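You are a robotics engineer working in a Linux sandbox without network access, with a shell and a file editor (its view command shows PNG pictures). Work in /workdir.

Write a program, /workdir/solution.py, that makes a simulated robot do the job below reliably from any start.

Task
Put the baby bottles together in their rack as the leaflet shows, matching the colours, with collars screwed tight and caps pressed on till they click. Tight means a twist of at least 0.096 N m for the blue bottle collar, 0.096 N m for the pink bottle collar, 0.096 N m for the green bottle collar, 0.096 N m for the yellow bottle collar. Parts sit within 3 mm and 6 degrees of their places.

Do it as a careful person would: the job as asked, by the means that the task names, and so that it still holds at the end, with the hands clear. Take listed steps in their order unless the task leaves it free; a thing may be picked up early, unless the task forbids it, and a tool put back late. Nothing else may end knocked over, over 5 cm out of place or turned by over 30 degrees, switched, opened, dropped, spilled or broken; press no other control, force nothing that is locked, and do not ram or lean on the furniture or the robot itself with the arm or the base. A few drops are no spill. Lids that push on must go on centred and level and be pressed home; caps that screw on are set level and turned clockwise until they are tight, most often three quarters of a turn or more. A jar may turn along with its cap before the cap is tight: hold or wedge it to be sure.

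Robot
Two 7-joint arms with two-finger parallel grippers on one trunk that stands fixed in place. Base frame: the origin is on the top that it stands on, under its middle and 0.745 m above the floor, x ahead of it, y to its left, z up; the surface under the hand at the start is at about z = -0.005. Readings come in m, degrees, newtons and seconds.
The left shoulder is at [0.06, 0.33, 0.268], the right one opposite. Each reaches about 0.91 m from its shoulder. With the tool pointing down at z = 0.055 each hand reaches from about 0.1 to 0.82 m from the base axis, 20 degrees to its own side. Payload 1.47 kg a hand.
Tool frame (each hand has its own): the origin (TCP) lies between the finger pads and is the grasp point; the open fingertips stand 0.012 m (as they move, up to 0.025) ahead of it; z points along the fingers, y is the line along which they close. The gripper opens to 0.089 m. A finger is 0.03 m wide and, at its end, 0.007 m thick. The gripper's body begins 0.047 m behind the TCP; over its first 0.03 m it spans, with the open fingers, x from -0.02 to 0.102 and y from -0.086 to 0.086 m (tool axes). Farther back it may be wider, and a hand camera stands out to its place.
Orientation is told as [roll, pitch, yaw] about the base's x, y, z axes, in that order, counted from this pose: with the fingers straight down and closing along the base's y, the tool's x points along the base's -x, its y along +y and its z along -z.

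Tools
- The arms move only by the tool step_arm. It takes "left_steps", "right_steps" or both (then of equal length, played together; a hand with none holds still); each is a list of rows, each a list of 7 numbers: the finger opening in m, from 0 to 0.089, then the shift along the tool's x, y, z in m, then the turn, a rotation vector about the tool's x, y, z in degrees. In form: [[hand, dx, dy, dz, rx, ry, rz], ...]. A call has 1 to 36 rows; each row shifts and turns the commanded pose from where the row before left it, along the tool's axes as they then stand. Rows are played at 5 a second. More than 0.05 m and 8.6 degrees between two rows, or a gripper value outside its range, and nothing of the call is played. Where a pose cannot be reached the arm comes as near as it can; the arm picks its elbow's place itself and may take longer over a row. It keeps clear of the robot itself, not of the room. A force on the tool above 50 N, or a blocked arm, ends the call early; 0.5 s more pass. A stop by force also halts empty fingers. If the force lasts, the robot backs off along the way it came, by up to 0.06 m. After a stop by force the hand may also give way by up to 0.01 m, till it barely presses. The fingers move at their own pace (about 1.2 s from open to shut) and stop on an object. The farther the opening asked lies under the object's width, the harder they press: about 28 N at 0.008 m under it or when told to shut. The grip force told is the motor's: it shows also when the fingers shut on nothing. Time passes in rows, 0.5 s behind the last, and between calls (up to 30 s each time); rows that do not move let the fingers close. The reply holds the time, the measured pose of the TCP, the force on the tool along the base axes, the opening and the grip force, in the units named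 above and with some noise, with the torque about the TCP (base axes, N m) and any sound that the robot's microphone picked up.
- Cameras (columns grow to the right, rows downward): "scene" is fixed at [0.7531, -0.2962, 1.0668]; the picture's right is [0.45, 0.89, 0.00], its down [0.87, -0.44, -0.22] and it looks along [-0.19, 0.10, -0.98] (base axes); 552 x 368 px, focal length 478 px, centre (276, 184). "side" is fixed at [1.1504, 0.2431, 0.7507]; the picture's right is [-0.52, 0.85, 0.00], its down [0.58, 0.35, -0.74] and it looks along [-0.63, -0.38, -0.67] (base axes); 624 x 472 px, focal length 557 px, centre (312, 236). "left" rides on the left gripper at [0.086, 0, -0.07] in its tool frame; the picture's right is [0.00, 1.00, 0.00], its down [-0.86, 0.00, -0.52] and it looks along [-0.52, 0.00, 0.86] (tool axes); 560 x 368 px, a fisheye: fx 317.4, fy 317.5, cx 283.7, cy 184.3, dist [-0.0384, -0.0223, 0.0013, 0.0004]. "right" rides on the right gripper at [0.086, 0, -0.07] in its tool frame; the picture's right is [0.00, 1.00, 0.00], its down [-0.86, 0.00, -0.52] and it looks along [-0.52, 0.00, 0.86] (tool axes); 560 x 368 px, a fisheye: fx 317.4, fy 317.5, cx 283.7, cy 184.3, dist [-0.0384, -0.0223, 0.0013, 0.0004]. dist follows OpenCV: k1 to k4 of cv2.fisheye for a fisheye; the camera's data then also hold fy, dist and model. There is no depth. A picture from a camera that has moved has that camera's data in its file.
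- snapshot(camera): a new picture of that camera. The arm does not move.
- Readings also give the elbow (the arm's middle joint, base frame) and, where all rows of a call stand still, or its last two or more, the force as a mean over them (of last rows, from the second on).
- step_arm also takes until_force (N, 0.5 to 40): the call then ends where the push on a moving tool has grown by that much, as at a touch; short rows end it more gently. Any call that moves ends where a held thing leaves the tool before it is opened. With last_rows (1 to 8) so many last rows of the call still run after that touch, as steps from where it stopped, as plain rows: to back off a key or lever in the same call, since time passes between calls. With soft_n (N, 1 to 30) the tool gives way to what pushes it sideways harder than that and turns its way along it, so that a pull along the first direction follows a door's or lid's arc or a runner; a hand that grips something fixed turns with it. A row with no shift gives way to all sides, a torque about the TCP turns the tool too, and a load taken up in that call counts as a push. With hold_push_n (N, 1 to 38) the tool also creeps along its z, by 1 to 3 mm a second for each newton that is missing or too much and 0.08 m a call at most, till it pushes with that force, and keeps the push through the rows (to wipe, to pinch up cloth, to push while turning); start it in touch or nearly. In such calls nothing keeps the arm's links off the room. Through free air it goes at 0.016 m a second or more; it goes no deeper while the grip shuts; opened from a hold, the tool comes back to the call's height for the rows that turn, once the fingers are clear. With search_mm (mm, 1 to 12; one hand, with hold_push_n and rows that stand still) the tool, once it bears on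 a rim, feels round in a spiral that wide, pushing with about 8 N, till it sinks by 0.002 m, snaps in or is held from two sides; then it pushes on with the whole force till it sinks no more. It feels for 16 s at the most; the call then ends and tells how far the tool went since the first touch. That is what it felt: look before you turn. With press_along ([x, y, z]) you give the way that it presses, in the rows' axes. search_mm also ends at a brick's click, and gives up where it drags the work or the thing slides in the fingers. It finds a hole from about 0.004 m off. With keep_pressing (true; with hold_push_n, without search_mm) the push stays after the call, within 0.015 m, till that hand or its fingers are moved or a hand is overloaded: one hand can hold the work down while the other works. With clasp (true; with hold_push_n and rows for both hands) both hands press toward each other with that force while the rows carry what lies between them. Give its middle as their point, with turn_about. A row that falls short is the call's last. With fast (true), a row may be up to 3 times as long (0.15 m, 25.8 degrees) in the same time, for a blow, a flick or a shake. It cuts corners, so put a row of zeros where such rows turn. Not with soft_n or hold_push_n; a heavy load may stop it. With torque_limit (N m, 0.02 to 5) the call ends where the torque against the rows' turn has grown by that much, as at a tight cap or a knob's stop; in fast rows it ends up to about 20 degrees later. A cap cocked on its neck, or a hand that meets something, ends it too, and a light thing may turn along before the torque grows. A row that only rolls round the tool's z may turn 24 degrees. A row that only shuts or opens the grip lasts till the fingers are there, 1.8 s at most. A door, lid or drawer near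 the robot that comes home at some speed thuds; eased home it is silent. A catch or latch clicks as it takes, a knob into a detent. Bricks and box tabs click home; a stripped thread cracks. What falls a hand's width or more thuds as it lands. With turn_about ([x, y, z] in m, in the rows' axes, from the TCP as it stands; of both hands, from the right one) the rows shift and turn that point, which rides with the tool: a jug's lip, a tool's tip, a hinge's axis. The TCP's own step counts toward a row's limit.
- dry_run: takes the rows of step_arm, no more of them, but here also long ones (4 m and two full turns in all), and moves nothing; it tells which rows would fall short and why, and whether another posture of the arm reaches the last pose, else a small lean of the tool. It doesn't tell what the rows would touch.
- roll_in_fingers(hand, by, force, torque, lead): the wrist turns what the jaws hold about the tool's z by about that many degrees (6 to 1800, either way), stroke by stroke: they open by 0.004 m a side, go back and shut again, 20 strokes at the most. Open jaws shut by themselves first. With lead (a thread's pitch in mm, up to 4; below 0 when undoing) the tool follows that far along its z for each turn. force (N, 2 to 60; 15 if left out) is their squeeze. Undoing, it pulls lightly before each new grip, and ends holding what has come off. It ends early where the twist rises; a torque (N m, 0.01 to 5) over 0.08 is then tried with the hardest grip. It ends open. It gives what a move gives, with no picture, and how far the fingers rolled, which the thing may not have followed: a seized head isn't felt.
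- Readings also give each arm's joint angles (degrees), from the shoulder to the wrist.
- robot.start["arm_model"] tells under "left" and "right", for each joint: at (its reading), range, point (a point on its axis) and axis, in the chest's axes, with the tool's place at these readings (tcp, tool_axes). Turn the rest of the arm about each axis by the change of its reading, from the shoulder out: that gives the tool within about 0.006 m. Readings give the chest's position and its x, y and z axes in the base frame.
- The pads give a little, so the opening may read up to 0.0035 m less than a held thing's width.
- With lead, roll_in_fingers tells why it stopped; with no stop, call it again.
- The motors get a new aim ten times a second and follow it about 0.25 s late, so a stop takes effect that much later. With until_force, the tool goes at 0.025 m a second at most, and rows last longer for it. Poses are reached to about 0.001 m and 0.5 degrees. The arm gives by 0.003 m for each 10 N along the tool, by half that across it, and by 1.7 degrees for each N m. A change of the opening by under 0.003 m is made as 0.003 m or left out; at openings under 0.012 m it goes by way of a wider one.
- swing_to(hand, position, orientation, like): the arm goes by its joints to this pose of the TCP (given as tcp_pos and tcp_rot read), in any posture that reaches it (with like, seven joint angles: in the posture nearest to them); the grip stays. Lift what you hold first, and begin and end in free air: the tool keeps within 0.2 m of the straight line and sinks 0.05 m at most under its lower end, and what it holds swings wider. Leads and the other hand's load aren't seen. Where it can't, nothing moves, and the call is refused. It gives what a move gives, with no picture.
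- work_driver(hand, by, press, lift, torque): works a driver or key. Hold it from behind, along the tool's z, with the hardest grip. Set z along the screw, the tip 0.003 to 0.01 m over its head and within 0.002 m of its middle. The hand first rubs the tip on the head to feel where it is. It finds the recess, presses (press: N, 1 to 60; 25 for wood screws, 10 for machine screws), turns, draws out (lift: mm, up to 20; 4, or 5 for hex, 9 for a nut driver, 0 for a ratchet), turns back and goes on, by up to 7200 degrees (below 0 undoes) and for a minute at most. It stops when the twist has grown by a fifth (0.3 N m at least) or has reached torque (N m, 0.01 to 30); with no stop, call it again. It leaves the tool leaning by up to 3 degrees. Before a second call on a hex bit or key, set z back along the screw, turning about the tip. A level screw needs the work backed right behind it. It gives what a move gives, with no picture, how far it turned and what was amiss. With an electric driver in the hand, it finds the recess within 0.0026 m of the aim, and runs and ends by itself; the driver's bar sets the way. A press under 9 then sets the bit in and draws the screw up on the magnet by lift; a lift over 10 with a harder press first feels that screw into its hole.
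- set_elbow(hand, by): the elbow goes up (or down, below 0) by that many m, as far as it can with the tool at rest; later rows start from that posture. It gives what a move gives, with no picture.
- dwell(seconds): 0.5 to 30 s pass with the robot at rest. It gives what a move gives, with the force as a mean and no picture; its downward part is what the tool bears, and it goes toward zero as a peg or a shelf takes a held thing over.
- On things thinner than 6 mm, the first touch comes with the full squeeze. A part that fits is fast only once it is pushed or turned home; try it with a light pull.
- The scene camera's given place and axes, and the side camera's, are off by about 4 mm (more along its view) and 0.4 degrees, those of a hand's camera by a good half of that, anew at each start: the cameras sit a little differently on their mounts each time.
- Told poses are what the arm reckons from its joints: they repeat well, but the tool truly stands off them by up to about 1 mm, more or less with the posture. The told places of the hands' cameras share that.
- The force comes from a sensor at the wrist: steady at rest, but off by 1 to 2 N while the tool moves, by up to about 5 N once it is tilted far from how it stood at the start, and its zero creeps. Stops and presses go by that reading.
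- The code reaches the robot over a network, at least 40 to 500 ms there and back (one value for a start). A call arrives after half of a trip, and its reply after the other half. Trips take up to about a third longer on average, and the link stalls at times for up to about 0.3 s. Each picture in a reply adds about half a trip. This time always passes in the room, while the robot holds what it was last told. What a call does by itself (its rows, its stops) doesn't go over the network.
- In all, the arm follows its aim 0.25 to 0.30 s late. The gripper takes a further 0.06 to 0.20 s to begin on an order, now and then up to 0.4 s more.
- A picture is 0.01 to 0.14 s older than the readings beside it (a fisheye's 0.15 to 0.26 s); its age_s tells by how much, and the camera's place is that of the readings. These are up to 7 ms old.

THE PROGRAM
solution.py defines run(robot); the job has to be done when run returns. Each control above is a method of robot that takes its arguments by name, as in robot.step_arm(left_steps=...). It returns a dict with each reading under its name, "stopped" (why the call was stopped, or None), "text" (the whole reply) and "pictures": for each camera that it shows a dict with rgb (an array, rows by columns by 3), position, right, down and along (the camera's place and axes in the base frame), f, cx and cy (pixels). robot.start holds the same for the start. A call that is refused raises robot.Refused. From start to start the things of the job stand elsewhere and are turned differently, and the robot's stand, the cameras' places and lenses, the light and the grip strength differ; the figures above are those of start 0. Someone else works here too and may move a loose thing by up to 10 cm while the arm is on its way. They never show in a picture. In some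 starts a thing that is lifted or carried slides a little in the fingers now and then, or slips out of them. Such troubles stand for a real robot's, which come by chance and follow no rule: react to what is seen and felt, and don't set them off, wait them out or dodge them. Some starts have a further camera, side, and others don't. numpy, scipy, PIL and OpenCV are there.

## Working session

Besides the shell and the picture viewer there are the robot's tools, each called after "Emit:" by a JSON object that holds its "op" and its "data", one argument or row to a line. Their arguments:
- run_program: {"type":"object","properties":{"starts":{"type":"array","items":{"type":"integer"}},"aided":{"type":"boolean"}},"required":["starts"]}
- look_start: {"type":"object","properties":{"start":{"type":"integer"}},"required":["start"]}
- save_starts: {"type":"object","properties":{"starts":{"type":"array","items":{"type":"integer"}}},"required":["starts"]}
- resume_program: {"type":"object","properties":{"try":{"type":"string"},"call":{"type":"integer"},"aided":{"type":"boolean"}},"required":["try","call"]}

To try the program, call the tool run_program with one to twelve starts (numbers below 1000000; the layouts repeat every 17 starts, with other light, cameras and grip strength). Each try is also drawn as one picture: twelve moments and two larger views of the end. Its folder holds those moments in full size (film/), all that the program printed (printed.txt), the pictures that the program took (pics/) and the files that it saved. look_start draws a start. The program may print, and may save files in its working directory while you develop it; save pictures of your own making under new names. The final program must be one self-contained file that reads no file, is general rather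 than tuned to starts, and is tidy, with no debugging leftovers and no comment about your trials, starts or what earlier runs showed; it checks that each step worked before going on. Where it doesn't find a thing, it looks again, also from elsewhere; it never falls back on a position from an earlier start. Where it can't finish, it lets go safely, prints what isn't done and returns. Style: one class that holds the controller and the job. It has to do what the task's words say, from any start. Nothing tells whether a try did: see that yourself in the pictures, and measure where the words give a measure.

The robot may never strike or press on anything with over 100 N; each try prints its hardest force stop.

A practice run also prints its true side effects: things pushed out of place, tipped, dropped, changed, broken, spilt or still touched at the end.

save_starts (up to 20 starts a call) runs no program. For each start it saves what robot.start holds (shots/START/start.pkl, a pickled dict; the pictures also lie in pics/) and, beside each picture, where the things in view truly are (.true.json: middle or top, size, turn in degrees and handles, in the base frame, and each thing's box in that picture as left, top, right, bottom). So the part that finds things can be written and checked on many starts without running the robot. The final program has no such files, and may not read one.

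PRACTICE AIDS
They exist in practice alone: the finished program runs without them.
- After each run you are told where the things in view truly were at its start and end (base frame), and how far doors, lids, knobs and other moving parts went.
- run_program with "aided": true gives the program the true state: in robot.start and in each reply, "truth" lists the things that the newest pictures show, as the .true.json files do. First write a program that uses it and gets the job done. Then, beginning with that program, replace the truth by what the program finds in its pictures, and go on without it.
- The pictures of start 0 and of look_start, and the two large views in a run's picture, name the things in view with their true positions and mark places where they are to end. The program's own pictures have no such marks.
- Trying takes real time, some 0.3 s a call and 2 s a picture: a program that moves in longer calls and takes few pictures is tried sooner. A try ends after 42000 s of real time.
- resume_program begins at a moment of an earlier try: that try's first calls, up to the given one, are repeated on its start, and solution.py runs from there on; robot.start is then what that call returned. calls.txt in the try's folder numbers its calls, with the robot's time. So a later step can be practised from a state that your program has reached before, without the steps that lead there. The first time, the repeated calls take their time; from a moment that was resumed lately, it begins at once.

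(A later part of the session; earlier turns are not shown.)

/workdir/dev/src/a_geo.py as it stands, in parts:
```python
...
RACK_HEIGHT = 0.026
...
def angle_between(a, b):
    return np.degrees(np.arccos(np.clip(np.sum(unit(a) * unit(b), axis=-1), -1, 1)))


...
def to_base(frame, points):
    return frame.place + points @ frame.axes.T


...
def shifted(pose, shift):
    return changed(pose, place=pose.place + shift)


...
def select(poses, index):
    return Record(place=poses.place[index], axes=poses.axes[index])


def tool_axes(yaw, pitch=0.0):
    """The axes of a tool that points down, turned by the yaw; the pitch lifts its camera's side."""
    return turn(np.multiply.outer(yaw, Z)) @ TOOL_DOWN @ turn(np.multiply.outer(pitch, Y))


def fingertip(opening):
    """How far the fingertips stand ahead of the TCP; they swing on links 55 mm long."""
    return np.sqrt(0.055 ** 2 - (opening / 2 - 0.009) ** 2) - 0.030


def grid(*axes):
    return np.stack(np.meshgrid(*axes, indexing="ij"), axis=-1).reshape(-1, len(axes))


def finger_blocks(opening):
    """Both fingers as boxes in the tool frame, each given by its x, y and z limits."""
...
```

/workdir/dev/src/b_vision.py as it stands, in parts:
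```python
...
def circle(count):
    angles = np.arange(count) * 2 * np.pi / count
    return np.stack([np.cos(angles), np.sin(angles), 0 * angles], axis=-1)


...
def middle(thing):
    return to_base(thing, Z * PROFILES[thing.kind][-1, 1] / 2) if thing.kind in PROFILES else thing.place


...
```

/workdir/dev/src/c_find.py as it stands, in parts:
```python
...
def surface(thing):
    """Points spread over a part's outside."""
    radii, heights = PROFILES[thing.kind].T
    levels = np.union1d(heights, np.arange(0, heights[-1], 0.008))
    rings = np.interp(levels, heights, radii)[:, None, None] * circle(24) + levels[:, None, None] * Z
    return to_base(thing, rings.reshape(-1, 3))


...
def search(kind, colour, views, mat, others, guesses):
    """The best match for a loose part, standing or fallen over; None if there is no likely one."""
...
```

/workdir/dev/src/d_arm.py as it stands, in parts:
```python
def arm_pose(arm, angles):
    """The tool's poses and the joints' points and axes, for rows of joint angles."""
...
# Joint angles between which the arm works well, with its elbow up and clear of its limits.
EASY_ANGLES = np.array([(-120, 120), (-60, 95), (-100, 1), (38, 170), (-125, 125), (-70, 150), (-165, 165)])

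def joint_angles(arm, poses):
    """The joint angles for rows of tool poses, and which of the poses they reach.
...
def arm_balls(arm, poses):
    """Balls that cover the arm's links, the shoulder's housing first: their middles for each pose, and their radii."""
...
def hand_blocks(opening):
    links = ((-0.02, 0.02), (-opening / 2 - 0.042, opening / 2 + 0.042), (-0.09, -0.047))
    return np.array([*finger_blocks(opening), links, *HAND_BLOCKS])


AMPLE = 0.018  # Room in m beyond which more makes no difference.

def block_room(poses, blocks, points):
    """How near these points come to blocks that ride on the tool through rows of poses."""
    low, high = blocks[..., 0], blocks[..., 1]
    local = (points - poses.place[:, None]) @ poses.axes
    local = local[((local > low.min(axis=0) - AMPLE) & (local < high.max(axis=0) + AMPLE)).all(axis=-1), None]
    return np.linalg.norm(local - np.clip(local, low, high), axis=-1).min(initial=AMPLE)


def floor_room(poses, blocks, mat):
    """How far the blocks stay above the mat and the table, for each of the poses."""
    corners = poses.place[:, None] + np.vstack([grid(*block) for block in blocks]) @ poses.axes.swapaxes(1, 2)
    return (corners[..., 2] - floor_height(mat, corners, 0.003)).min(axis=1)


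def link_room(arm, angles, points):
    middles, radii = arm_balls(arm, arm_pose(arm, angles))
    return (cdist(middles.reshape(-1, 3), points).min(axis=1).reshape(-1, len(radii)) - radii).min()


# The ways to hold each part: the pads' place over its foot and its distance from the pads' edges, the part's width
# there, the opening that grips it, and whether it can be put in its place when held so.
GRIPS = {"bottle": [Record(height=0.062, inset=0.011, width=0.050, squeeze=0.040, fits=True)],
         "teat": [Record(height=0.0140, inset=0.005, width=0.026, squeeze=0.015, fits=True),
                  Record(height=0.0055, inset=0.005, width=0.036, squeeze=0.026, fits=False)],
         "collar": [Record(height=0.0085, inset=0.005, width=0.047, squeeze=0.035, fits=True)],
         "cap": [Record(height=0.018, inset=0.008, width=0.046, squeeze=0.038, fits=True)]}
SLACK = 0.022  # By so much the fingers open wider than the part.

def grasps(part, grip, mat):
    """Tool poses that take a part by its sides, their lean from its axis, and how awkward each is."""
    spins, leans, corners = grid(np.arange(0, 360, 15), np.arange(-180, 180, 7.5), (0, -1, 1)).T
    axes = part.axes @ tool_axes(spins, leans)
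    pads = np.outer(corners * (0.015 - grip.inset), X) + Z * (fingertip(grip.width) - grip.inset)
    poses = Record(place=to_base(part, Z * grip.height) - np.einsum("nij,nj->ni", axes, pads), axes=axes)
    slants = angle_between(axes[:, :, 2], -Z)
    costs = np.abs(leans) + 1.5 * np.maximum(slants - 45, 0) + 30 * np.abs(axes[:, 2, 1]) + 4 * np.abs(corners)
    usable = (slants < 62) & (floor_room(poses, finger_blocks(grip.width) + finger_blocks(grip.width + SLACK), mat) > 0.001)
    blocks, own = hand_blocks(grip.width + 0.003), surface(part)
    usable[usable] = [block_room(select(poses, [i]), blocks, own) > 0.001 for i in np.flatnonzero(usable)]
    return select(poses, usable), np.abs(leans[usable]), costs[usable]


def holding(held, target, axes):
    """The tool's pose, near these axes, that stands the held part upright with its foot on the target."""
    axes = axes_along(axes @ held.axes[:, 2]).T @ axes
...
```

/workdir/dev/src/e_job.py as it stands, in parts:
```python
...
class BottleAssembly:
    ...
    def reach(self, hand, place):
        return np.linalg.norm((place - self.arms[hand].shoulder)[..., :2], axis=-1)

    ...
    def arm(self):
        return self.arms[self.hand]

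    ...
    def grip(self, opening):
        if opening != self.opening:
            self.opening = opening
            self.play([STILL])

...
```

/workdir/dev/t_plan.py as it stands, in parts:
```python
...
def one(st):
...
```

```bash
        """Lists the loose parts, and tells whether all are there."""
        earlier, self.loose = self.loose, []
        for kind in ("bottle", "collar", "cap", "teat"):
            seats = [self.seat(kind, colour) for colour in COLOURS if (kind, colour) not in self.placed]
            for seat in seats:
                guesses = [part for part in earlier + seats if (part.kind, part.colour) == (kind, seat.colour)]
                if part := search(kind, seat.colour, views, self.mat, self.parts(), guesses):
                    self.loose.append(settle(part, views, self.mat, self.parts()))
        return len(self.loose) + len(self.placed) == len(PROFILES) * len(COLOURS)

    def look_from(self, hand, places):
        """Takes a picture from as near to each of these places as the arm can safely get."""
        self.use(hand)
        self.grip(OPEN)
        side, views = self.arm.side, []
        changes = grid((0, -0.05, 0.05, 0.1), (0, -0.06, 0.06, 0.12, 0.2), (0, 0.05), (0, -25, 25), (0, -15, 15))
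        for place in places:
            x, y, z, yaws, pitches = (place + changes).T
            axes = self.rack.axes @ tool_axes(side * yaws, pitches)
            cameras = to_base(self.rack, np.stack([x, side * y, z - RACK_HEIGHT], axis=1))
            costs = np.abs(changes) @ (300, 300, 300, 0.6, 1)
            if way := self.plan(hand, Record(place=cameras - axes @ CAMERA_IN_TOOL, axes=axes), costs, OPEN):
                self.travel(way.pose)
                views.append(self.look())
        return views

    def look(self):
        self.call("dwell", seconds=0.5)
        picture = self.robot.snapshot(camera=self.hand)["pictures"][self.hand]
        view = make_view(picture, self.hand, self.tool, self.reading("width"))
        view.white = self.arm.white
        if self.arm.mounting.any():
            mount(view, self.arm.mounting)
            mask_fingers(view, 3)
        return view

    def follow(self, part, views, others):
        """Refines a part's pose as the hand nears it, and makes sure that it is still there."""
        latest = fit(part, views[-1:], SLIDING, (10, 6, 4, 2, 2), others)
        if latest.score < 0.3:
            raise RuntimeError("it is no longer where it was")
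        if np.linalg.norm(latest.place - part.place) > 0.004:
            del views[:-1]
        if len(views) == 1:
            return latest
        return settle(fit(latest, views, (0.002, 0.002, 0.0005, 1, 1, 1), (4, 3, 2, 2), others), views, self.mat, others)

    def see_held(self, view):
        """Notes how the part sits in the fingers, also if it slid or turned there."""
        part, axes = absolute(self.tool, self.held), self.tool.axes
        kept = fit(part, [view], (0.002, 0.001, 0, 0, 0, 0), (8, 5, 3, 2, 2), axes=axes)
        slid = fit(part, [view], (0.005, 0.001, 0.005, 0, 8, 0), (20, 14, 8, 5, 3, 2, 2), axes=axes)
        self.held = relative(self.tool, slid if slid.score > kept.score + 0.12 else kept)

    def see_rack(self, views):
        rack = fit(self.rack, views, (0.005, 0.005, 0, 0, 0, 2), (10, 6, 3, 2, 2), self.parts())
        if rack.score < 0.3:
            raise RuntimeError("the rack is no longer where it was")
        self.rack = rack

    def examine(self, kind, colour):
        """Looks at a placed part from two sides, and takes it for loose again unless it sits right."""
        seat, views = self.seat(kind, colour), []
        if self.reach(self.hand, seat.place) > 0.62:
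            self.use(min(SIDES, key=lambda hand: self.reach(hand, seat.place)))
        above = self.seat("bottle", colour).place + Z * 0.195
        for axes in sorted(self.rack.axes @ tool_axes(np.array([100, 260])), key=lambda axes: -np.sum(axes * self.tool.axes)):
            self.travel(Record(place=above, axes=axes))
            views.append(self.look())
        self.see_rack(views)
        seat = self.seat(kind, colour)
        guess = shifted(seat, Z * (SET_DOWN[kind] - HOME[kind]) / 2)
        part = fit(guess, views, (0.005, 0.005, 0.005, 5, 5, 5), (12, 8, 5, 3, 2, 2), self.parts(seat))
        offset, tilt = middle(part) - middle(guess), angle_between(part.axes[:, 2], Z)
        if part.score < 0.3 or np.hypot(*offset[:2]) > 0.0035 or offset[2] > guess.place[2] - seat.place[2] + 0.0035 or tilt > 8:
            self.placed.remove((kind, colour))
            self.loose.append(part)
            raise RuntimeError("it does not sit right")
        return changed(guess, place=guess.place + offset)

    # What is where

    def seat(self, kind, colour):
        """A part as it is to end."""
        place = to_base(self.rack, hole_offset(colour) + Z * (HOME[kind] - HOLE_DEPTH))
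        return Record(kind=kind, colour="tan" if kind == "teat" else colour, place=place, axes=np.eye(3))

    def parts(self, but=None):
        """All parts, loose, placed or held, but for the one that is given."""
        parts = self.loose + [self.seat(*key) for key in sorted(self.placed)]
        if self.held:
            parts.append(absolute(self.tool, self.held))
        return [part for part in parts if but is None or not np.array_equal(part.place, but.place)]

    def obstacles(self, but=None):
        """Points over all that the hand must keep off."""
        but = absolute(self.tool, self.held) if self.held else but
        clouds = [self.leaflet] + [surface(part) for part in self.parts(but)]
        for arm in self.arms.values():
            clouds += [arm.shoulder + circle(24) * 0.07 - Z * drop for drop in np.arange(0.1, 0.27, 0.02)]
        if self.rack:
            clouds.append(to_base(self.rack, grid(*(np.arange(*span, 0.006) for span in RACK_OUTLINE), [0])))
        return np.vstack(clouds)

    def ceiling(self):
        """The height above which a part can be carried anywhere."""
        return self.mat.place[2] + (0.14 if all(kind == "bottle" for kind, _ in self.placed) else 0.175)

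    def reach(self, hand, place):
        return np.linalg.norm((place - self.arms[hand].shoulder)[..., :2], axis=-1)

    # Planning

    def plan(self, hand, poses, costs, opening, ups=Z, rise=0.0, but=None):
        """The best of these poses for the hand to come down to along `ups`, from `rise` higher; None if none will do."""
        arm, blocks, obstacles = self.arms[hand], hand_blocks(opening), self.obstacles(but)
        ups = np.broadcast_to(ups, poses.place.shape)
        hovers = shifted(poses, ups * rise / ups[:, 2:])
        (low, reached), (high, above) = joint_angles(arm, poses), joint_angles(arm, hovers)
        usable = reached & above & (np.abs(low - high).max(axis=1) < 70) & (floor_room(poses, blocks[-6:], self.mat) > 0.005)
        costs = costs + np.abs(low[:, 6]) / 40 + np.maximum(np.abs(low[:, 4]) - 60, 0) / 4
        best = None
        for i in np.flatnonzero(usable)[np.argsort(costs[usable])]:
            if best and costs[i] >= best.cost:
                break
            way = Record(place=np.linspace(poses.place[i], hovers.place[i], int(rise / 0.02) + 1), axes=poses.axes[i])
            near = obstacles[np.linalg.norm(obstacles - poses.place[i], axis=1) < 0.4]
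            room = min(block_room(way, blocks, near), link_room(arm, np.array([low[i], high[i]]), obstacles))
            cost = costs[i] + 60 * (1 - room / AMPLE) ** 3
            if room > 0.003 and (not best or cost < best.cost):
                best = Record(hand=hand, pose=select(poses, i), hover=select(hovers, i), up=ups[i], cost=cost, index=i, room=room)
        return best

    def plan_grasp(self, kind, colour):
        seat, plans = self.seat(kind, colour), []
        candidates = [part for part in self.loose if (part.kind, part.colour) == (kind, seat.colour)]
        for part in sorted(candidates, key=lambda part: part.place[1]):
            for grip in GRIPS[kind]:
                poses, leans, costs = grasps(part, grip, self.mat)
                if not len(costs):
                    continue
                costs = costs + self.random.uniform(0, 8 * self.mishaps[kind, colour], len(costs))
                closing = poses.axes[:, :, 1]
                ups = unit(unit(Z - closing * closing[:, 2:]) - poses.axes[:, :, 2])
                rise = max(self.ceiling() - surface(part)[:, 2].min(), 0.07)
                for hand in SIDES:
                    direct = grip.fits & (leans < MOST_LEAN) & (self.reach(hand, seat.place) < 0.66 + 0.003 * leans)
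                    extra = 60 * ~direct + 2 * (hand != self.hand)
                    if way := self.plan(hand, poses, costs + extra, grip.width + SLACK, ups, rise, part):
                        plans.append(changed(way, part=part, grip=grip, direct=direct[way.index]))
            if plans:
                return min(plans, key=lambda plan: plan.cost)
        raise RuntimeError("there is no room to grip it" if candidates else "it is not to be seen")

    def plan_seating(self, kind, colour):
        axes = turn(np.outer(np.arange(0, 360, 10), Z)) @ holding(self.held, np.zeros(3), self.tool.axes).axes
        target = self.seat("bottle", colour).place + Z * SET_DOWN[kind]
        poses = Record(place=target - axes @ self.held.place, axes=axes)
        costs = 6 * np.abs(axes[:, :, 1] @ self.rack.axes[:, 1])
        return self.plan(self.hand, poses, costs, self.held.grip.width + 0.012, rise=max(self.ceiling() - target[2], 0.075))

    def plan_aside(self, towards):
        """A way to stand the held part on the mat or, if the grip does not allow that, to lay it down sideways."""
        held = self.held
        taker = min(SIDES, key=lambda hand: self.reach(hand, towards))
        spots = to_base(self.mat, grid(*(np.arange(low + 0.04, high - 0.035, 0.015) for low, high in self.mat.limits), [0]))
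        free = cdist(spots[:, :2], self.obstacles()[:, :2]).min(axis=1)
        spot_costs = (2000 * np.maximum(0.075 - free, 0) + 100 * np.abs(self.reach(taker, spots) - 0.5)
                      + 1000 * np.maximum(np.maximum(self.reach(self.hand, spots), self.reach(taker, spots)) - 0.66, 0))
        chosen = []
        for i in np.argsort(spot_costs):
            if free[i] > 0.04 and len(chosen) < 8 and all(np.linalg.norm(spots[i] - spots[j]) > 0.04 for j in chosen):
                chosen.append(i)
        indices, yaws, tilts = grid(chosen, np.arange(0, 360, 15), [*range(-45, 46, 5), -90, 90]).T
        pitches = np.degrees(np.arctan2(held.axes[0, 2], -held.axes[2, 2])) + tilts
        standing = np.abs(tilts) <= RIGHTING[held.kind]
        usable = (np.cos(np.radians(pitches)) > 0.45) & (standing | (np.abs(tilts) == 90))
        axes, spots = tool_axes(yaws[usable], pitches[usable]), spots[indices[usable]]
        places = spots - axes @ middle(held)
        places[:, 2] = self.mat.place[2] - (axes[:, 2] @ surface(held).T).min(axis=1)
        radial = np.abs(np.sum(axes @ held.axes[:, 2] * unit((spots - self.arms[taker].shoulder) * (1, 1, 0)), axis=1))
        costs = (spot_costs[indices[usable]] + np.where(standing[usable], np.abs(tilts[usable]), 200 + 60 * radial)
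                 + 1.5 * np.maximum(angle_between(axes[:, :, 2], -Z) - 45, 0))
        way = self.plan(self.hand, Record(place=places, axes=axes), costs, held.grip.width + SLACK,
                        rise=self.ceiling() - self.mat.place[2])
        if not way:
            raise RuntimeError("there is no room to set it down")
        return way

    # Moving

    @property
    def arm(self):
        return self.arms[self.hand]

    @property
    def tool(self):
        axes = Rotation.from_euler("xyz", self.reading("tcp_rot"), degrees=True).as_matrix() @ TOOL_DOWN
        return Record(place=self.reading("tcp_pos"), axes=axes)

    def reading(self, name):
        return np.array(self.readings[f"{self.hand}_{name}"])

    def call(self, control, **arguments):
        """Runs one of the robot's controls, makes sure that a held part still is, and tells whether it was stopped."""
        try:
            self.readings = getattr(self.robot, control)(**arguments)
        except self.robot.Refused as refusal:
            raise RuntimeError(f"the robot refused a move ({refusal})") from refusal
        self.clicked |= "snap" in self.readings["text"].partition("heard:")[2]
        if self.held and self.reading("width") < self.held.grip.squeeze + 0.0015:
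            self.held = None
            raise RuntimeError("it slipped out of the fingers")
        return bool(self.readings["stopped"])

    def play(self, rows, **options):
        steps = [[float(self.opening), *map(float, row)] for row in rows]
        return self.call("step_arm", **{f"{self.hand}_steps": steps}, **options)

    def grip(self, opening):
        if opening != self.opening:
            self.opening = opening
            self.play([STILL])

    def move(self, pose, step=0.03, **options):
        """Moves the tool straight to a pose, and tells whether it was stopped on the way."""
        goal = relative(self.tool, pose)
        spin = turn_vector(goal.axes)
        count = min(int(max(np.linalg.norm(goal.place) / step, np.linalg.norm(spin) / 8)) + 1, 34)
        rows = [np.r_[goal.place @ turn(spin * row / count), spin] / count for row in range(count)]
        return self.play(rows + [STILL] * 2, **options)

    def approach(self, pose):
        if self.move(pose, until_force=7):
            raise RuntimeError("the hand met something on its way")

    def touch(self, pose):
        return self.move(pose, 0.0015, until_force=3.5)

    def push(self, rows, force, **options):
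        self.play(rows, hold_push_n=force, press_along=(-self.tool.axes[2]).tolist(), **options)
        self.ease()

    def ease(self):
        """Backs off until the arm, which gives under a push, bears no more."""
        for _ in range(6):
            force = self.reading("contact_force")[2]
            if force < 2.5:
                return
            self.move(shifted(self.tool, Z * 0.00045 * force), 0.004)

    def withdraw(self):
        """Lifts the hand, with what it holds, above everything."""
        lowest = surface(absolute(self.tool, self.held))[:, 2].min() if self.held else self.tool.place[2] - 0.025
        up = unit(3 * Z - self.tool.axes[:, 2])
        if lowest < self.ceiling():
            self.move(shifted(self.tool, up * (self.ceiling() - lowest) / up[2]))

    def travel(self, goal):
        """Swings the arm to a pose in free air, by way of points higher up and further out if need be."""
        arm, obstacles, blocks = self.arm, self.obstacles(), hand_blocks(self.opening)
        if self.held:
            blocks = np.vstack([blocks, [np.stack([surface(self.held).min(axis=0), surface(self.held).max(axis=0)], axis=1)]])
        detours = [[shifted(end, away) for end in ends] for away in ((0, 0, 0.05), (0.06, 0, 0.05), (0.03, 0, 0.13))
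                   for ends in ([goal], [self.tool], [self.tool, goal])]
        best = Record(room=-1)
        for route in ([*stops, goal] for stops in [[], *detours]):
            angles, reached = joint_angles(arm, Record(place=np.array([p.place for p in route]), axes=np.array([p.axes for p in route])))
            if reached[:-1].all():
                path = np.linspace([self.reading("joint angles"), *angles[:-1]], angles, 16, axis=1).reshape(-1, 7)[1:-1]
                room = min(block_room(arm_pose(arm, path), blocks, obstacles), link_room(arm, path, obstacles))
                if room > best.room + 0.002:
                    best = Record(room=room, route=route, angles=angles)
                if room > 0.8 * AMPLE:
                    break
        for pose, angles in zip(best.route, best.angles):
            orientation = Rotation.from_matrix(pose.axes @ TOOL_DOWN).as_euler("xyz", degrees=True)
            if self.call("swing_to", hand=self.hand, position=pose.place.tolist(), orientation=orientation.tolist(),
                         like=angles.tolist()):
                raise RuntimeError("the arm was stopped on its way")

    def park(self):
        self.grip(OPEN)
        self.travel(Record(place=np.array([0.36, self.arm.side * 0.52, 0.35]), axes=tool_axes(180 + self.arm.side * 20)))

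    def use(self, hand):
        if hand != self.hand:
            self.park()
            self.hand = hand


def run(robot):
    BottleAssembly(robot).run()
E
cat > dev/shim.py <<'E'


# ---------------------------------------------------------------- development shim
import pickle as _pk, sys as _sys, time as _tm, traceback as _tb
np.set_printoptions(precision=4, suppress=True, linewidth=250)
_fit, _Base = fit, BottleAssembly
_D = Record(log=None, truth=None, shots=[], job=None, n=0, fits=[], states={})
def _log(*a): print(*a, file=_D.log, flush=True)
def _stack():
    f, names = _sys._getframe(2), []
    while f:
        if 'self' in f.f_locals and f.f_locals['self'] is _D.job and f.f_code.co_name not in ('call', 'play', 'run', 'attempt', 'assemble', 'bring') and names[-1:] != [f.f_code.co_name]: names.append(f.f_code.co_name)
        f = f.f_back
    return '.'.join(names[::-1])
def _true(p):
    T = _D.truth
    T = (T['things'] if isinstance(T, dict) else T) or []
    L = [t for t in T if t['name'].split()[-1] == p.kind and (p.kind == 'teat' or t['name'].startswith(p.colour))]
    return min(L, key=lambda t: np.linalg.norm(middle(p) - t['centre']), default=None)
def _desc(p):
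    s = f"{p.kind} {getattr(p, 'colour', '')} {middle(p)} tilt {angle_between(p.axes[:, 2], Z):.1f} score {getattr(p, 'score', 0):.2f}"
    if p.kind == 'rack': return s + f' yaw {turn_vector(p.axes)[2]:.2f}'
    t = _true(p)
    return s + (f" ERR {np.round((middle(p) - t['centre']) * 1000, 1)} truetilt {t['tilt']} yaw {t['yaw']}" if t else '')
def fit(thing, views, *a, **k):
    p = _fit(thing, views, *a, **k); who = _sys._getframe(1).f_code.co_name
    if who in ('follow', 'see_held', 'see_rack', 'take_aim', 'examine', 'prepare'): _log('    fit', who, _desc(p))
    return p
class BottleAssembly(_Base):
    def call(s, control, **k):
        where = _stack()
        try: return super().call(control, **k)
        finally:
            L, h = s.readings, s.hand; _D.n += 1
            extra = [l for l in L['text'].split('\n') if not l.startswith(('left_', 'right_', 'chest', 'time', 'stops so', 'stopped in', 'left joints a', 'right joints a'))]
            if any('leant' in l or 'thud' in l or 'crack' in l for l in extra): print('!!', L['time'], where, extra)
            if control != 'dwell' or extra:
                _log(_D.n, f"t{L['time']}", where, h[0], L[h + '_tcp_pos'], L[h + '_tcp_rot'], 'F', L[h + '_contact_force'], 'Tz', L[h + '_torque'][2], 'w', L[h + '_width'], L[h + '_gripper_force'], 'q', np.round(L[h + '_joint angles']).astype(int).tolist(), L['stopped'] or '', extra or '')
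    def look(s):
        robot = s.robot
        class Spy:
            def __getattr__(_, n): return getattr(robot, n)
            def snapshot(_, **k):
                r = robot.snapshot(**k); _D.truth = r.get('truth'); _D.n += 1; return r
        s.robot = Spy()
        try: v = super().look()
        finally: s.robot = robot
        _D.shots.append(dict(n=_D.n, where=_stack(), view={k: np.copy(x) if k == 'white' else x for k, x in vars(v).items() if k not in ('rgb', 'free', 'tints')}, tool=s.tool, held=s.held, rack=s.rack, mat=s.mat, parts=s.parts(), truth=_D.truth, job=getattr(s, 'job', None)))
        return v
    def attempt(s, kind, colour):
        s.job = (kind, colour); _log('=====', kind, colour, 'call', _D.n)
        _D.states[_D.n] = _pk.dumps({k: x for k, x in vars(s).items() if k not in ('robot', 'readings')})
        return super().attempt(kind, colour)
    def assemble(s, kind, colour):
        try: return super().assemble(kind, colour)
        except RuntimeError as e: _log('MISHAP', e); raise
    def find_parts(s, views):
        r = super().find_parts(views); _log('SURVEY', r, _desc(s.rack), [(a.mounting, a.least_turn) for a in s.arms.values()])
        for p in s.loose: _log('    ', _desc(p))
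        return r
    def pick(s, plan):
        _log('PLAN', plan.hand, _desc(plan.part), f'lean {angle_between(plan.part.axes[:, 2], -plan.pose.axes[:, 2]):.0f} cost {plan.cost:.0f} room {plan.room:.4f} direct {plan.direct}')
        return super().pick(plan)
    def follow(s, *a):
        p = super().follow(*a); _log('    => follow', _desc(p)); return p
def run(robot):
    _D.log = open('log.txt', 'w'); t0 = _tm.time()
    try:
        if 'arm_model' in robot.start: _D.job = BottleAssembly(robot)
        else:
            name, n = open('/workdir/dev/resume.txt').read().split(); _D.job = j = BottleAssembly.__new__(BottleAssembly); _D.n = int(n)
            vars(j).update(_pk.loads(_pk.load(open(f'/workdir/runs/{name}/meta.pkl', 'rb'))['states'][int(n)])); j.robot, j.readings, j.prepare = robot, robot.start, lambda: None
        _D.job.run()
    except Exception: print(_tb.format_exc()[-900:]); _log(_tb.format_exc())
    finally:
        _pk.dump(dict(shots=_D.shots, states=_D.states), open('meta.pkl', 'wb')); print(f'[{_tm.time() - t0:.0f}s real, cpu {_tm.process_time():.0f}]')
E
cat > dev/build.sh <<'E'
cd /workdir; cat dev/src/*.py > solution.py; [ "$1" = final ] || cat dev/shim.py >> solution.py; python -m py_compile solution.py; wc -l solution.py
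E
sh dev/build.sh
cat > dev/t_plan.py <<'E'
exec(open('dev/ld.py').read())
import time
from multiprocessing import Pool
cv2.setNumThreads(1)
LAY=pickle.load(open('dev/layouts.pkl','rb'))
def one(st):
    s=start_of(st);j=BottleAssembly(Record(start=s));L=LAY[st];j.rack=L['rack'];j.leaflet=L['leaflet'];t0=time.time()
    j.mat=Record(place=j.rack.place-Z*RACK_HEIGHT,axes=j.rack.axes,limits=np.array([[-.09,.186],[-.357,.357]]))
    for a in j.arms.values(): a.least_turn=least_turn(a,j.leaflet)
    for t in L['truth']:
        k,c=kindcol(t);l=to_local(j.mat,np.array(t['centre']));d=np.abs(j.mat.limits-l[:2,None]);i,sg=np.unravel_index(d.argmin(),(2,2));out=j.mat.axes[:,i]*(2*sg-1) if t['tilt']<45 else -j.mat.axes[:,0]
        ax=np.cos(np.radians(t['tilt']))*Z+np.sin(np.radians(t['tilt']))*out;j.loose.append(Record(kind=k,colour=c,place=t['centre']-ax*PROFILES[k][-1,1]/2,axes=axes_along(ax)))
    o=f'{st} least {[int(a.least_turn) for a in j.arms.values()]}'
    for k in PROFILES:
        for c in COLOURS:
            try:
                for it in range(4):
                    p=j.plan_grasp(k,c);j.hand=p.hand;j.loose=[q for q in j.loose if q is not p.part];j.held=changed(relative(p.pose,p.part),grip=p.grip)
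                    lean=angle_between(p.part.axes[:,2],-p.pose.axes[:,2]);w=j.plan_seating(k,c) if p.direct else None
                    if lean>16 or p.room<.008 or not w: o+=f' | {c[0]}{k[:3]} L{lean:.0f} r{p.room*1000:.0f}'
                    if w: break
                    w=j.plan_aside(j.seat(k,c).place);q=absolute(w.pose,j.held);tl=angle_between(q.axes[:,2],Z);o+=f' {"NOSEAT " if p.direct else ""}aside t{tl:.0f} r{w.room*1000:.0f}';j.loose.append(q);j.held=None
                j.placed.add((k,c))
            except RuntimeError as e: o+=f' | {c} {k} FAIL {e}'
            j.held=None
    return o+f' [{time.time()-t0:.0f}s]'
if __name__=='__main__':
    for o in Pool(2).imap(one,map(int,sys.argv[1:]) if sys.argv[1:] else range(17)): print(o,flush=True)
E
timeout 570 python dev/t_plan.py
```

```text
1296 solution.py
0 least [-90, -90] | ycol L23 r18 [10s]
1 least [-90, -3] [12s]
2 least [-90, -90] | blue collar FAIL there is no room to grip it | pink collar FAIL there is no room to grip it | green collar FAIL there is no room to grip it [7s]
3 least [11, -90] [16s]
4 least [-90, -90] | pink bottle FAIL there is no room to grip it | ybot L52 r6 aside t0 r18 | blue collar FAIL there is no room to grip it | pink collar FAIL there is no room to grip it | green collar FAIL there is no room to grip it [6s]
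5 least [-90, -90] | btea L23 r18 | blue collar FAIL there is no room to grip it | pink collar FAIL there is no room to grip it | green collar FAIL there is no room to grip it | yellow collar FAIL there is no room to grip it [5s]
6 least [-42, -90] | bbot L82 r10 aside t90 r18 | bbot L45 r17 aside t0 r18 | ybot L75 r18 aside t90 r7 | ybot L82 r16 aside t90 r11 | ybot L60 r15 aside t90 r10 | ybot L45 r9 aside t0 r16 [10s]
7 least [-90, 12] | pbot L90 r14 aside t90 r18 | pbot L52 r10 aside t0 r18 [12s]
8 least [-90, -90] | blue collar FAIL there is no room to grip it | pink collar FAIL there is no room to grip it | green collar FAIL there is no room to grip it | yellow collar FAIL there is no room to grip it [6s]
9 least [-90, -48] | pbot L15 r18 NOSEAT aside t0 r18 | blue cap FAIL there is no room to grip it [10s]
10 least [-90, -90] | ycol L22 r9 [12s]
11 least [-28, -2] [15s]
12 least [-90, -90] | bcap L23 r18 [10s]
13 least [-90, -90] | ptea L38 r18 aside t0 r18 [9s]
14 least [-90, -90] | gbot L82 r13 aside t90 r18 | gbot L45 r17 aside t0 r18 [20s]
15 least [-90, 1] | pcol L22 r13 [11s]
16 least [2, -90] | gtea L30 r18 [11s]
```

```bash
cd /workdir; export OMP_NUM_THREADS=1 OPENBLAS_NUM_THREADS=1
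cat > dev/ed.py <<'E'
def sub(f,*pairs):
    import glob
    p=glob.glob(f'/workdir/dev/src/{f}*.py')[0] if len(f)==1 else '/workdir/dev/'+f;s=open(p).read()
    for a,b in zip(pairs[::2],pairs[1::2]):
        assert s.count(a)==1,(s.count(a),a[:80]);s=s.replace(a,b)
    open(p,'w').write(s)
def redef(f,text):
    """Replaces each function or method given in text (appends after the previous one if new)."""
    import glob,re
    p=glob.glob(f'/workdir/dev/src/{f}*.py')[0];s=open(p).read();text=text.strip('\n');ind=text[:len(text)-len(text.lstrip())];end=len(s.rstrip('\n'))
    for d in re.split(r'\n+(?='+ind+'def )',text):
        name=re.match(r'\s*def (\w+)',d)[1];m=re.search(r'^'+ind+'def '+name+r'\(.*(?:\n+'+ind+r' .*)*',s,re.M)
        if m: s=s[:m.start()]+d+s[m.end():];end=m.start()+len(d)
        else: d=('\n\n' if ind else '\n\n\n')+d;s=s[:end]+d+s[end:];end+=len(d)
    open(p,'w').write(s)
E
python - <<'E'
exec(open('dev/ed.py').read())
redef('d','''
def grasps(part, grip, mat):
    """Tool poses that take a part by its sides, their lean from its axis, and how awkward each is."""
    spins, leans, corners = grid(np.arange(0, 360, 15), np.arange(-180, 180, 7.5), (0, -1, 1)).T
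    axes = part.axes @ tool_axes(spins, leans)
    pads = np.outer(corners * (0.015 - grip.inset), X) + Z * (fingertip(grip.width) - grip.inset)
    poses = Record(place=to_base(part, Z * grip.height) - np.einsum("nij,nj->ni", axes, pads), axes=axes)
    lifts = np.maximum(0.0015 - floor_room(poses, finger_blocks(grip.width) + finger_blocks(grip.width + SLACK), mat), 0)
    poses = shifted(poses, np.outer(lifts, Z))
    slants = angle_between(axes[:, :, 2], -Z)
    costs = np.abs(leans) + 1.5 * np.maximum(slants - 45, 0) + 30 * np.abs(axes[:, 2, 1]) + 4 * np.abs(corners) + 5000 * lifts
    usable = (slants < 62) & (lifts < 0.003)
    blocks, own = hand_blocks(grip.width + 0.003), surface(part)
    usable[usable] = [block_room(select(poses, [i]), blocks, own) > 0.001 for i in np.flatnonzero(usable)]
    return select(poses, usable), np.abs(leans[usable]), costs[usable]
''')
sub('t_plan.py',"    j.mat=Record(","    j.rack.place[2]=RACK_HEIGHT+max(t['foot_top_z'][0] for t in L['truth'] if t['tilt']==0)\n    j.mat=Record(","def one(st):","def one(st,only=False):","    o=f'{st} least","    if only: return j\n    o=f'{st} least")
E
cat > dev/t_dbg.py <<'E'
__name__='x';exec(open('dev/t_plan.py').read())
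for st,k,c,h in ((4,'bottle','pink','left'),(9,'cap','blue','right'),(6,'bottle','yellow','right')):
    j=one(st,True);p=[q for q in j.loose if (q.kind,q.colour)==(k,c)][0];print(st,middle(p),j.reach(h,middle(p)))
    P,l,c=grasps(p,GRIPS[k][0],j.mat);q,ok=joint_angles(j.arms[h],P);q2,ok2=joint_angles(j.arms[h],shifted(P,Z*.14));print(len(c),ok.sum(),ok2.sum(),(ok&ok2).sum())
    sl=angle_between(P.axes[:,:,2],-Z);print(q[sl.argmin()].round());print(np.c_[l[ok],sl[ok],q[ok]].round()[np.argsort(sl[ok])[:3]])
E
python dev/t_dbg.py
```

```text
4 [0.263 0.359 0.016] 0.20515996198088943
216 29 61 28
[  -4.  -30.    0.  184.  -15.   27. -164.]
[[105.  16.  -3. -14.   0. 170.  -9.  40.  12.]
 [105.  17. -13. -13.   0. 169.   9.  40. 164.]
 [105.  17. -13. -13.   0. 169.   9.  40. -16.]]
9 [ 0.393 -0.397  0.025] 0.3396733725213091
266 151 163 148
[-12.   0.   0. 154.   4.  28.  -0.]
[[ 15.   3. -12.  -1.   0. 155.   4.  28.  -0.]
 [ 15.   3. -12.   0.   0. 154.   4.  28.  -0.]
 [ 15.   3. -12.   1.   0. 152.   4.  28.  -0.]]
6 [ 0.372 -0.36   0.016] 0.3131499640747225
208 120 95 95
[ -7.  -5.   0. 163.   9.  23. 161.]
[[ 90.   4.  -7.  -5.   0. 163.   9.  23. 161.]
 [ 90.   4.  -7.  -4.   0. 162.   9.  23. 161.]
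 [ 90.   4.  -7.  -5.   0. 163.   9.  23. 161.]]
```

```bash
cd /workdir; export OMP_NUM_THREADS=1 OPENBLAS_NUM_THREADS=1
python - <<'E'
exec(open('dev/ed.py').read())
redef('d','''
def link_room(arm, angles, points):
    """How near the arm's links come to those of the points that are not on its own column."""
    middles, radii = arm_balls(arm, arm_pose(arm, angles))
    points = points[np.linalg.norm((points - arm.shoulder)[:, :2], axis=1) > COLUMN_RADIUS + 0.001]
    return (cdist(middles.reshape(-1, 3), points).min(axis=1).reshape(-1, len(radii)) - radii).min()
''')
sub('d','AMPLE = 0.018','COLUMN_RADIUS = 0.065\nAMPLE = 0.018','(38, 170)','(38, 174)')
sub('e','circle(24) * 0.07 -','circle(24) * COLUMN_RADIUS -')
E
python dev/t_plan.py 2 4 5 8; sh dev/build.sh
```

```text
2 least [-90, -90] | pcol L0 r6 [14s]
4 least [-90, -90] | pbot L105 r18 aside t90 r12 | pbot L90 r13 aside t90 r11 | pbot L90 r11 aside t90 r11 | pbot L90 r11 aside t90 r11 | ybot L52 r6 aside t0 r18 [14s]
5 least [-90, -90] [10s]
8 least [-90, -90] [9s]
1301 solution.py
```

Emit:
{"op": "run_program", "data": {
  "starts": [0],
  "aided": true
}}

```text
start 0: the program ran to its end; ended at 2907 s after 1714 calls; force stops 0; side effects: none; picture: runs/015_start0/film.png
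truly, at the start (base frame, m): blue baby bottle middle [0.398, -0.36, 0.054], turned -20.0 degrees; bottle teat middle [0.649, -0.471, 0.016], turned -109.0 degrees; pink baby bottle middle [0.729, 0.12, 0.054], turned 67.0 degrees; bottle teat middle [0.624, -0.151, 0.025], turned -141.0 degrees; green baby bottle middle [0.61, 0.101, 0.054], turned 37.0 degrees; bottle teat middle [0.634, -0.075, 0.025], turned -163.0 degrees; yellow baby bottle middle [0.707, -0.321, 0.045], turned -22.0 degrees; bottle teat middle [0.718, -0.241, 0.016], turned 175.0 degrees; blue bottle collar middle [0.679, -0.008, 0.014], turned 168.0 degrees; blue bottle cap middle [0.391, -0.465, 0.023], turned -25.0 degrees; pink bottle collar middle [0.398, -0.201, 0.014], turned -152.0 degrees; pink bottle cap middle [0.389, 0.225, 0.016], turned 108.0 degrees; green bottle collar middle [0.573, -0.246, 0.014], turned -99.0 degrees; green bottle cap middle [0.563, -0.476, 0.025], turned -19.0 degrees; yellow bottle collar middle [0.781, -0.02, 0.005], turned -142.0 degrees; yellow bottle cap middle [0.749, -0.102, 0.016], turned 97.0 degrees
truly, at the end (base frame, m): blue baby bottle middle [0.49, -0.226, 0.059], turned 44.0 degrees; bottle teat middle [0.521, 0.131, 0.025], turned -92.0 degrees; pink baby bottle middle [0.509, -0.15, 0.059], turned 1.0 degrees; bottle teat middle [0.546, 0.001, 0.125], turned 152.0 degrees; green baby bottle middle [0.527, -0.076, 0.059], turned -32.0 degrees; bottle teat middle [0.489, -0.226, 0.125], turned -131.0 degrees; yellow baby bottle middle [0.547, 0.0, 0.059], turned -97.0 degrees; bottle teat middle [0.509, -0.149, 0.125], turned -98.0 degrees; blue bottle collar middle [0.49, -0.226, 0.107], turned -157.0 degrees; blue bottle cap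 middle [0.392, -0.466, 0.023], turned -27.0 degrees; pink bottle collar middle [0.509, -0.15, 0.107], turned -163.0 degrees; pink bottle cap middle [0.509, -0.15, 0.132], turned -44.0 degrees; green bottle collar middle [0.575, -0.246, 0.014], turned -99.0 degrees; green bottle cap middle [0.565, -0.476, 0.025], turned -19.0 degrees; yellow bottle collar middle [0.547, 0.0, 0.107], turned 30.0 degrees; yellow bottle cap middle [0.547, 0.0, 0.132], turned 157.0 degrees
bottle for the yellow place: it does not sit right.
teat for the blue place: it does not sit right.
teat for the green place: it does not sit right.
teat for the yellow place: it does not sit right.
teat for the green place: it does not sit right.
teat for the yellow place: it is no longer where it was.
teat for the green place: it is no longer where it was.
teat for the yellow place: it is no longer where it was.
teat for the green place: it is no longer where it was.
teat for the yellow place: it is no longer where it was.
teat for the green place: it is no longer where it was.
teat for the yellow place: it is no longer where it was.
teat for the green place: it does not sit right.
collar for the blue place: the collar does not come tight.
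collar for the pink place: the collar does not come tight.
collar for the yellow place: the collar does not come tight.
collar for the yellow place: it does not sit right.
cap for the blue place: it is no longer where it was.
cap for the yellow place: it does not sit right.
cap for the blue place: it is no longer where it was.
cap for the blue place: it is no longer where it was.
cap for the blue place: it is no longer where it was.
cap for the blue place: it is no longer where it was.
cap for the blue place: it is no longer where it was.
Not done: teat for the green place, collar for the green place, cap for the blue place, cap for the green place.
[3366s real, cpu 242]
```

```bash
cd /workdir; L=runs/015_start0/log.txt; grep -n -m1 -A17 SURVEY $L | cut -c1-260; grep -E "fit examine|MISHAP" $L | cut -c9-150 | sed 's/\[[^]]*\] tilt/tilt/'
```

```text
25:SURVEY True rack  [ 0.5087 -0.1141  0.0304] tilt 0.0 score 0.95 yaw -14.54 [(array([ 0.0001, -0.    , -0.0058, -0.1278,  0.0614,  0.1205]), np.int64(-90)), (array([-0.0011,  0.0014, -0.0019,  0.1943, -0.0524, -0.092 ]), np.int64(-90))]
26-     bottle blue [ 0.397  -0.3601  0.0539] tilt 0.0 score 0.86 ERR [-1.  -0.1 -0.1] truetilt 0 yaw -20.0
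27-     bottle pink [0.7292 0.1209 0.0539] tilt 0.0 score 0.88 ERR [ 0.2  0.9 -0.1] truetilt 0 yaw 67.0
28-     bottle green [0.61   0.101  0.0539] tilt 0.0 score 0.79 ERR [-0.   0.  -0.1] truetilt 0 yaw 37.0
29-     bottle yellow [ 0.7054 -0.3205  0.0449] tilt 0.0 score 0.75 ERR [-1.6  0.5 -0.1] truetilt 0 yaw -22.0
30-     collar blue [ 0.6789 -0.0082  0.0139] tilt 0.0 score 0.78 ERR [-0.1 -0.2 -0.1] truetilt 0 yaw 168.0
31-     collar pink [ 0.3973 -0.2009  0.0139] tilt 0.0 score 0.90 ERR [-0.7  0.1 -0.1] truetilt 0 yaw -152.0
32-     collar green [ 0.5724 -0.2461  0.0139] tilt 0.0 score 0.85 ERR [-0.6 -0.1 -0.1] truetilt 0 yaw -99.0
33-     collar yellow [ 0.7805 -0.02    0.0049] tilt 0.0 score 0.86 ERR [-0.5  0.  -0.1] truetilt 0 yaw -142.0
34-     cap blue [ 0.3906 -0.4643  0.0253] tilt 20.4 score 0.92 ERR [-0.4  0.7  2.3] truetilt 22 yaw -25.0
35-     cap pink [0.3887 0.2258 0.0164] tilt 0.0 score 0.89 ERR [-0.3  0.8  0.4] truetilt 0 yaw 108.0
36-     cap green [ 0.5619 -0.4753  0.0254] tilt 0.0 score 0.92 ERR [-1.1  0.7  0.4] truetilt 0 yaw -19.0
37-     cap yellow [ 0.749  -0.1019  0.0164] tilt 0.0 score 0.83 ERR [0.  0.1 0.4] truetilt 0 yaw 97.0
38-     teat tan [ 0.6333 -0.075   0.0254] tilt 0.0 score 0.76 ERR [-0.7 -0.   0.4] truetilt 0 yaw -163.0
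39-     teat tan [ 0.6231 -0.1509  0.0254] tilt 0.0 score 0.76 ERR [-0.9  0.1  0.4] truetilt 0 yaw -141.0
40-     teat tan [ 0.7173 -0.2405  0.0164] tilt 0.0 score 0.75 ERR [-0.7  0.5  0.4] truetilt 0 yaw 175.0
41-     teat tan [ 0.6471 -0.4702  0.0164] tilt 0.0 score 0.77 ERR [-1.9  0.8  0.4] truetilt 0 yaw -109.0
42-===== bottle blue call 52
examine bottle blue tilt 0.3 score 0.75 ERR [-0.7 -0.5  0.4] truetilt 0 yaw 50.0
examine bottle pink tilt 0.7 score 0.79 ERR [-1.5  0.1  0.3] truetilt 0 yaw -23.0
examine bottle green tilt 0.8 score 0.83 ERR [-0.2  0.8  0.9] truetilt 0 yaw -33.0
examine bottle yellow tilt 0.3 score 0.83 ERR [-1.1  0.   0. ] truetilt 0 yaw 48.0
t does not sit right
examine bottle yellow tilt 0.9 score 0.81 ERR [-0.9  0.5  0.8] truetilt 0 yaw 19.0
examine teat tan tilt 12.7 score 0.31 ERR [ 2.2  6.2 11.5] truetilt 62 yaw -107.0
t does not sit right
examine teat tan tilt 0.6 score 0.84 ERR [-0.6 -0.2  0.9] truetilt 0 yaw -127.0
examine teat tan tilt 12.4 score 0.74 ERR [-1.  -0.  -0.1] truetilt 12 yaw 76.0
t does not sit right
examine teat tan tilt 3.6 score 0.28 ERR [ 0.9 15.5  4.4] truetilt 72 yaw -45.0
t does not sit right
examine teat tan tilt 0.4 score 0.81 ERR [-0.9  0.2  0.8] truetilt 0 yaw -123.0
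examine teat tan tilt 3.4 score 0.52 ERR [0.4 1.6 2.8] truetilt 16 yaw -168.0
t does not sit right
t is no longer where it was
t is no longer where it was
t is no longer where it was
t is no longer where it was
t is no longer where it was
t is no longer where it was
t is no longer where it was
examine teat tan tilt 9.6 score 0.41 ERR [1.6 9.5 5.7] truetilt 49 yaw -56.0
t does not sit right
examine teat tan tilt 0.3 score 0.81 ERR [-1.  -0.1  0.4] truetilt 0 yaw -94.0
examine collar blue tilt 0.3 score 0.85 ERR [-1.2  0.3 -0.3] truetilt 0 yaw -155.0
he collar does not come tight
examine collar pink tilt 0.7 score 0.84 ERR [-1.   0.1  0.1] truetilt 0 yaw 167.0
he collar does not come tight
examine collar yellow tilt 0.6 score 0.88 ERR [-0.2 -0.3  1.1] truetilt 0 yaw 152.0
he collar does not come tight
examine collar blue tilt 1.0 score 0.86 ERR [-1.   0.  -0.3] truetilt 0 yaw 43.0
examine collar pink tilt 1.1 score 0.84 ERR [-0.7 -0.4 -0.1] truetilt 0 yaw -166.0
examine collar yellow tilt 0.7 score 0.85 ERR [-1.  -0.5 -0.5] truetilt 0 yaw 121.0
t does not sit right
examine collar yellow tilt 0.3 score 0.87 ERR [-0.4  0.4  0.9] truetilt 0 yaw -9.0
t is no longer where it was
examine cap pink tilt 0.5 score 0.71 ERR [-1.5 -0.8  0.9] truetilt 0 yaw -44.0
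examine cap yellow tilt 4.5 score 0.66 ERR [-0.3 -0.3  0.1] truetilt 0 yaw 157.0
t does not sit right
t is no longer where it was
examine cap yellow tilt 0.5 score 0.65 ERR [-0.1  0.6  1.7] truetilt 0 yaw 157.0
t is no longer where it was
t is no longer where it was
t is no longer where it was
t is no longer where it was
```

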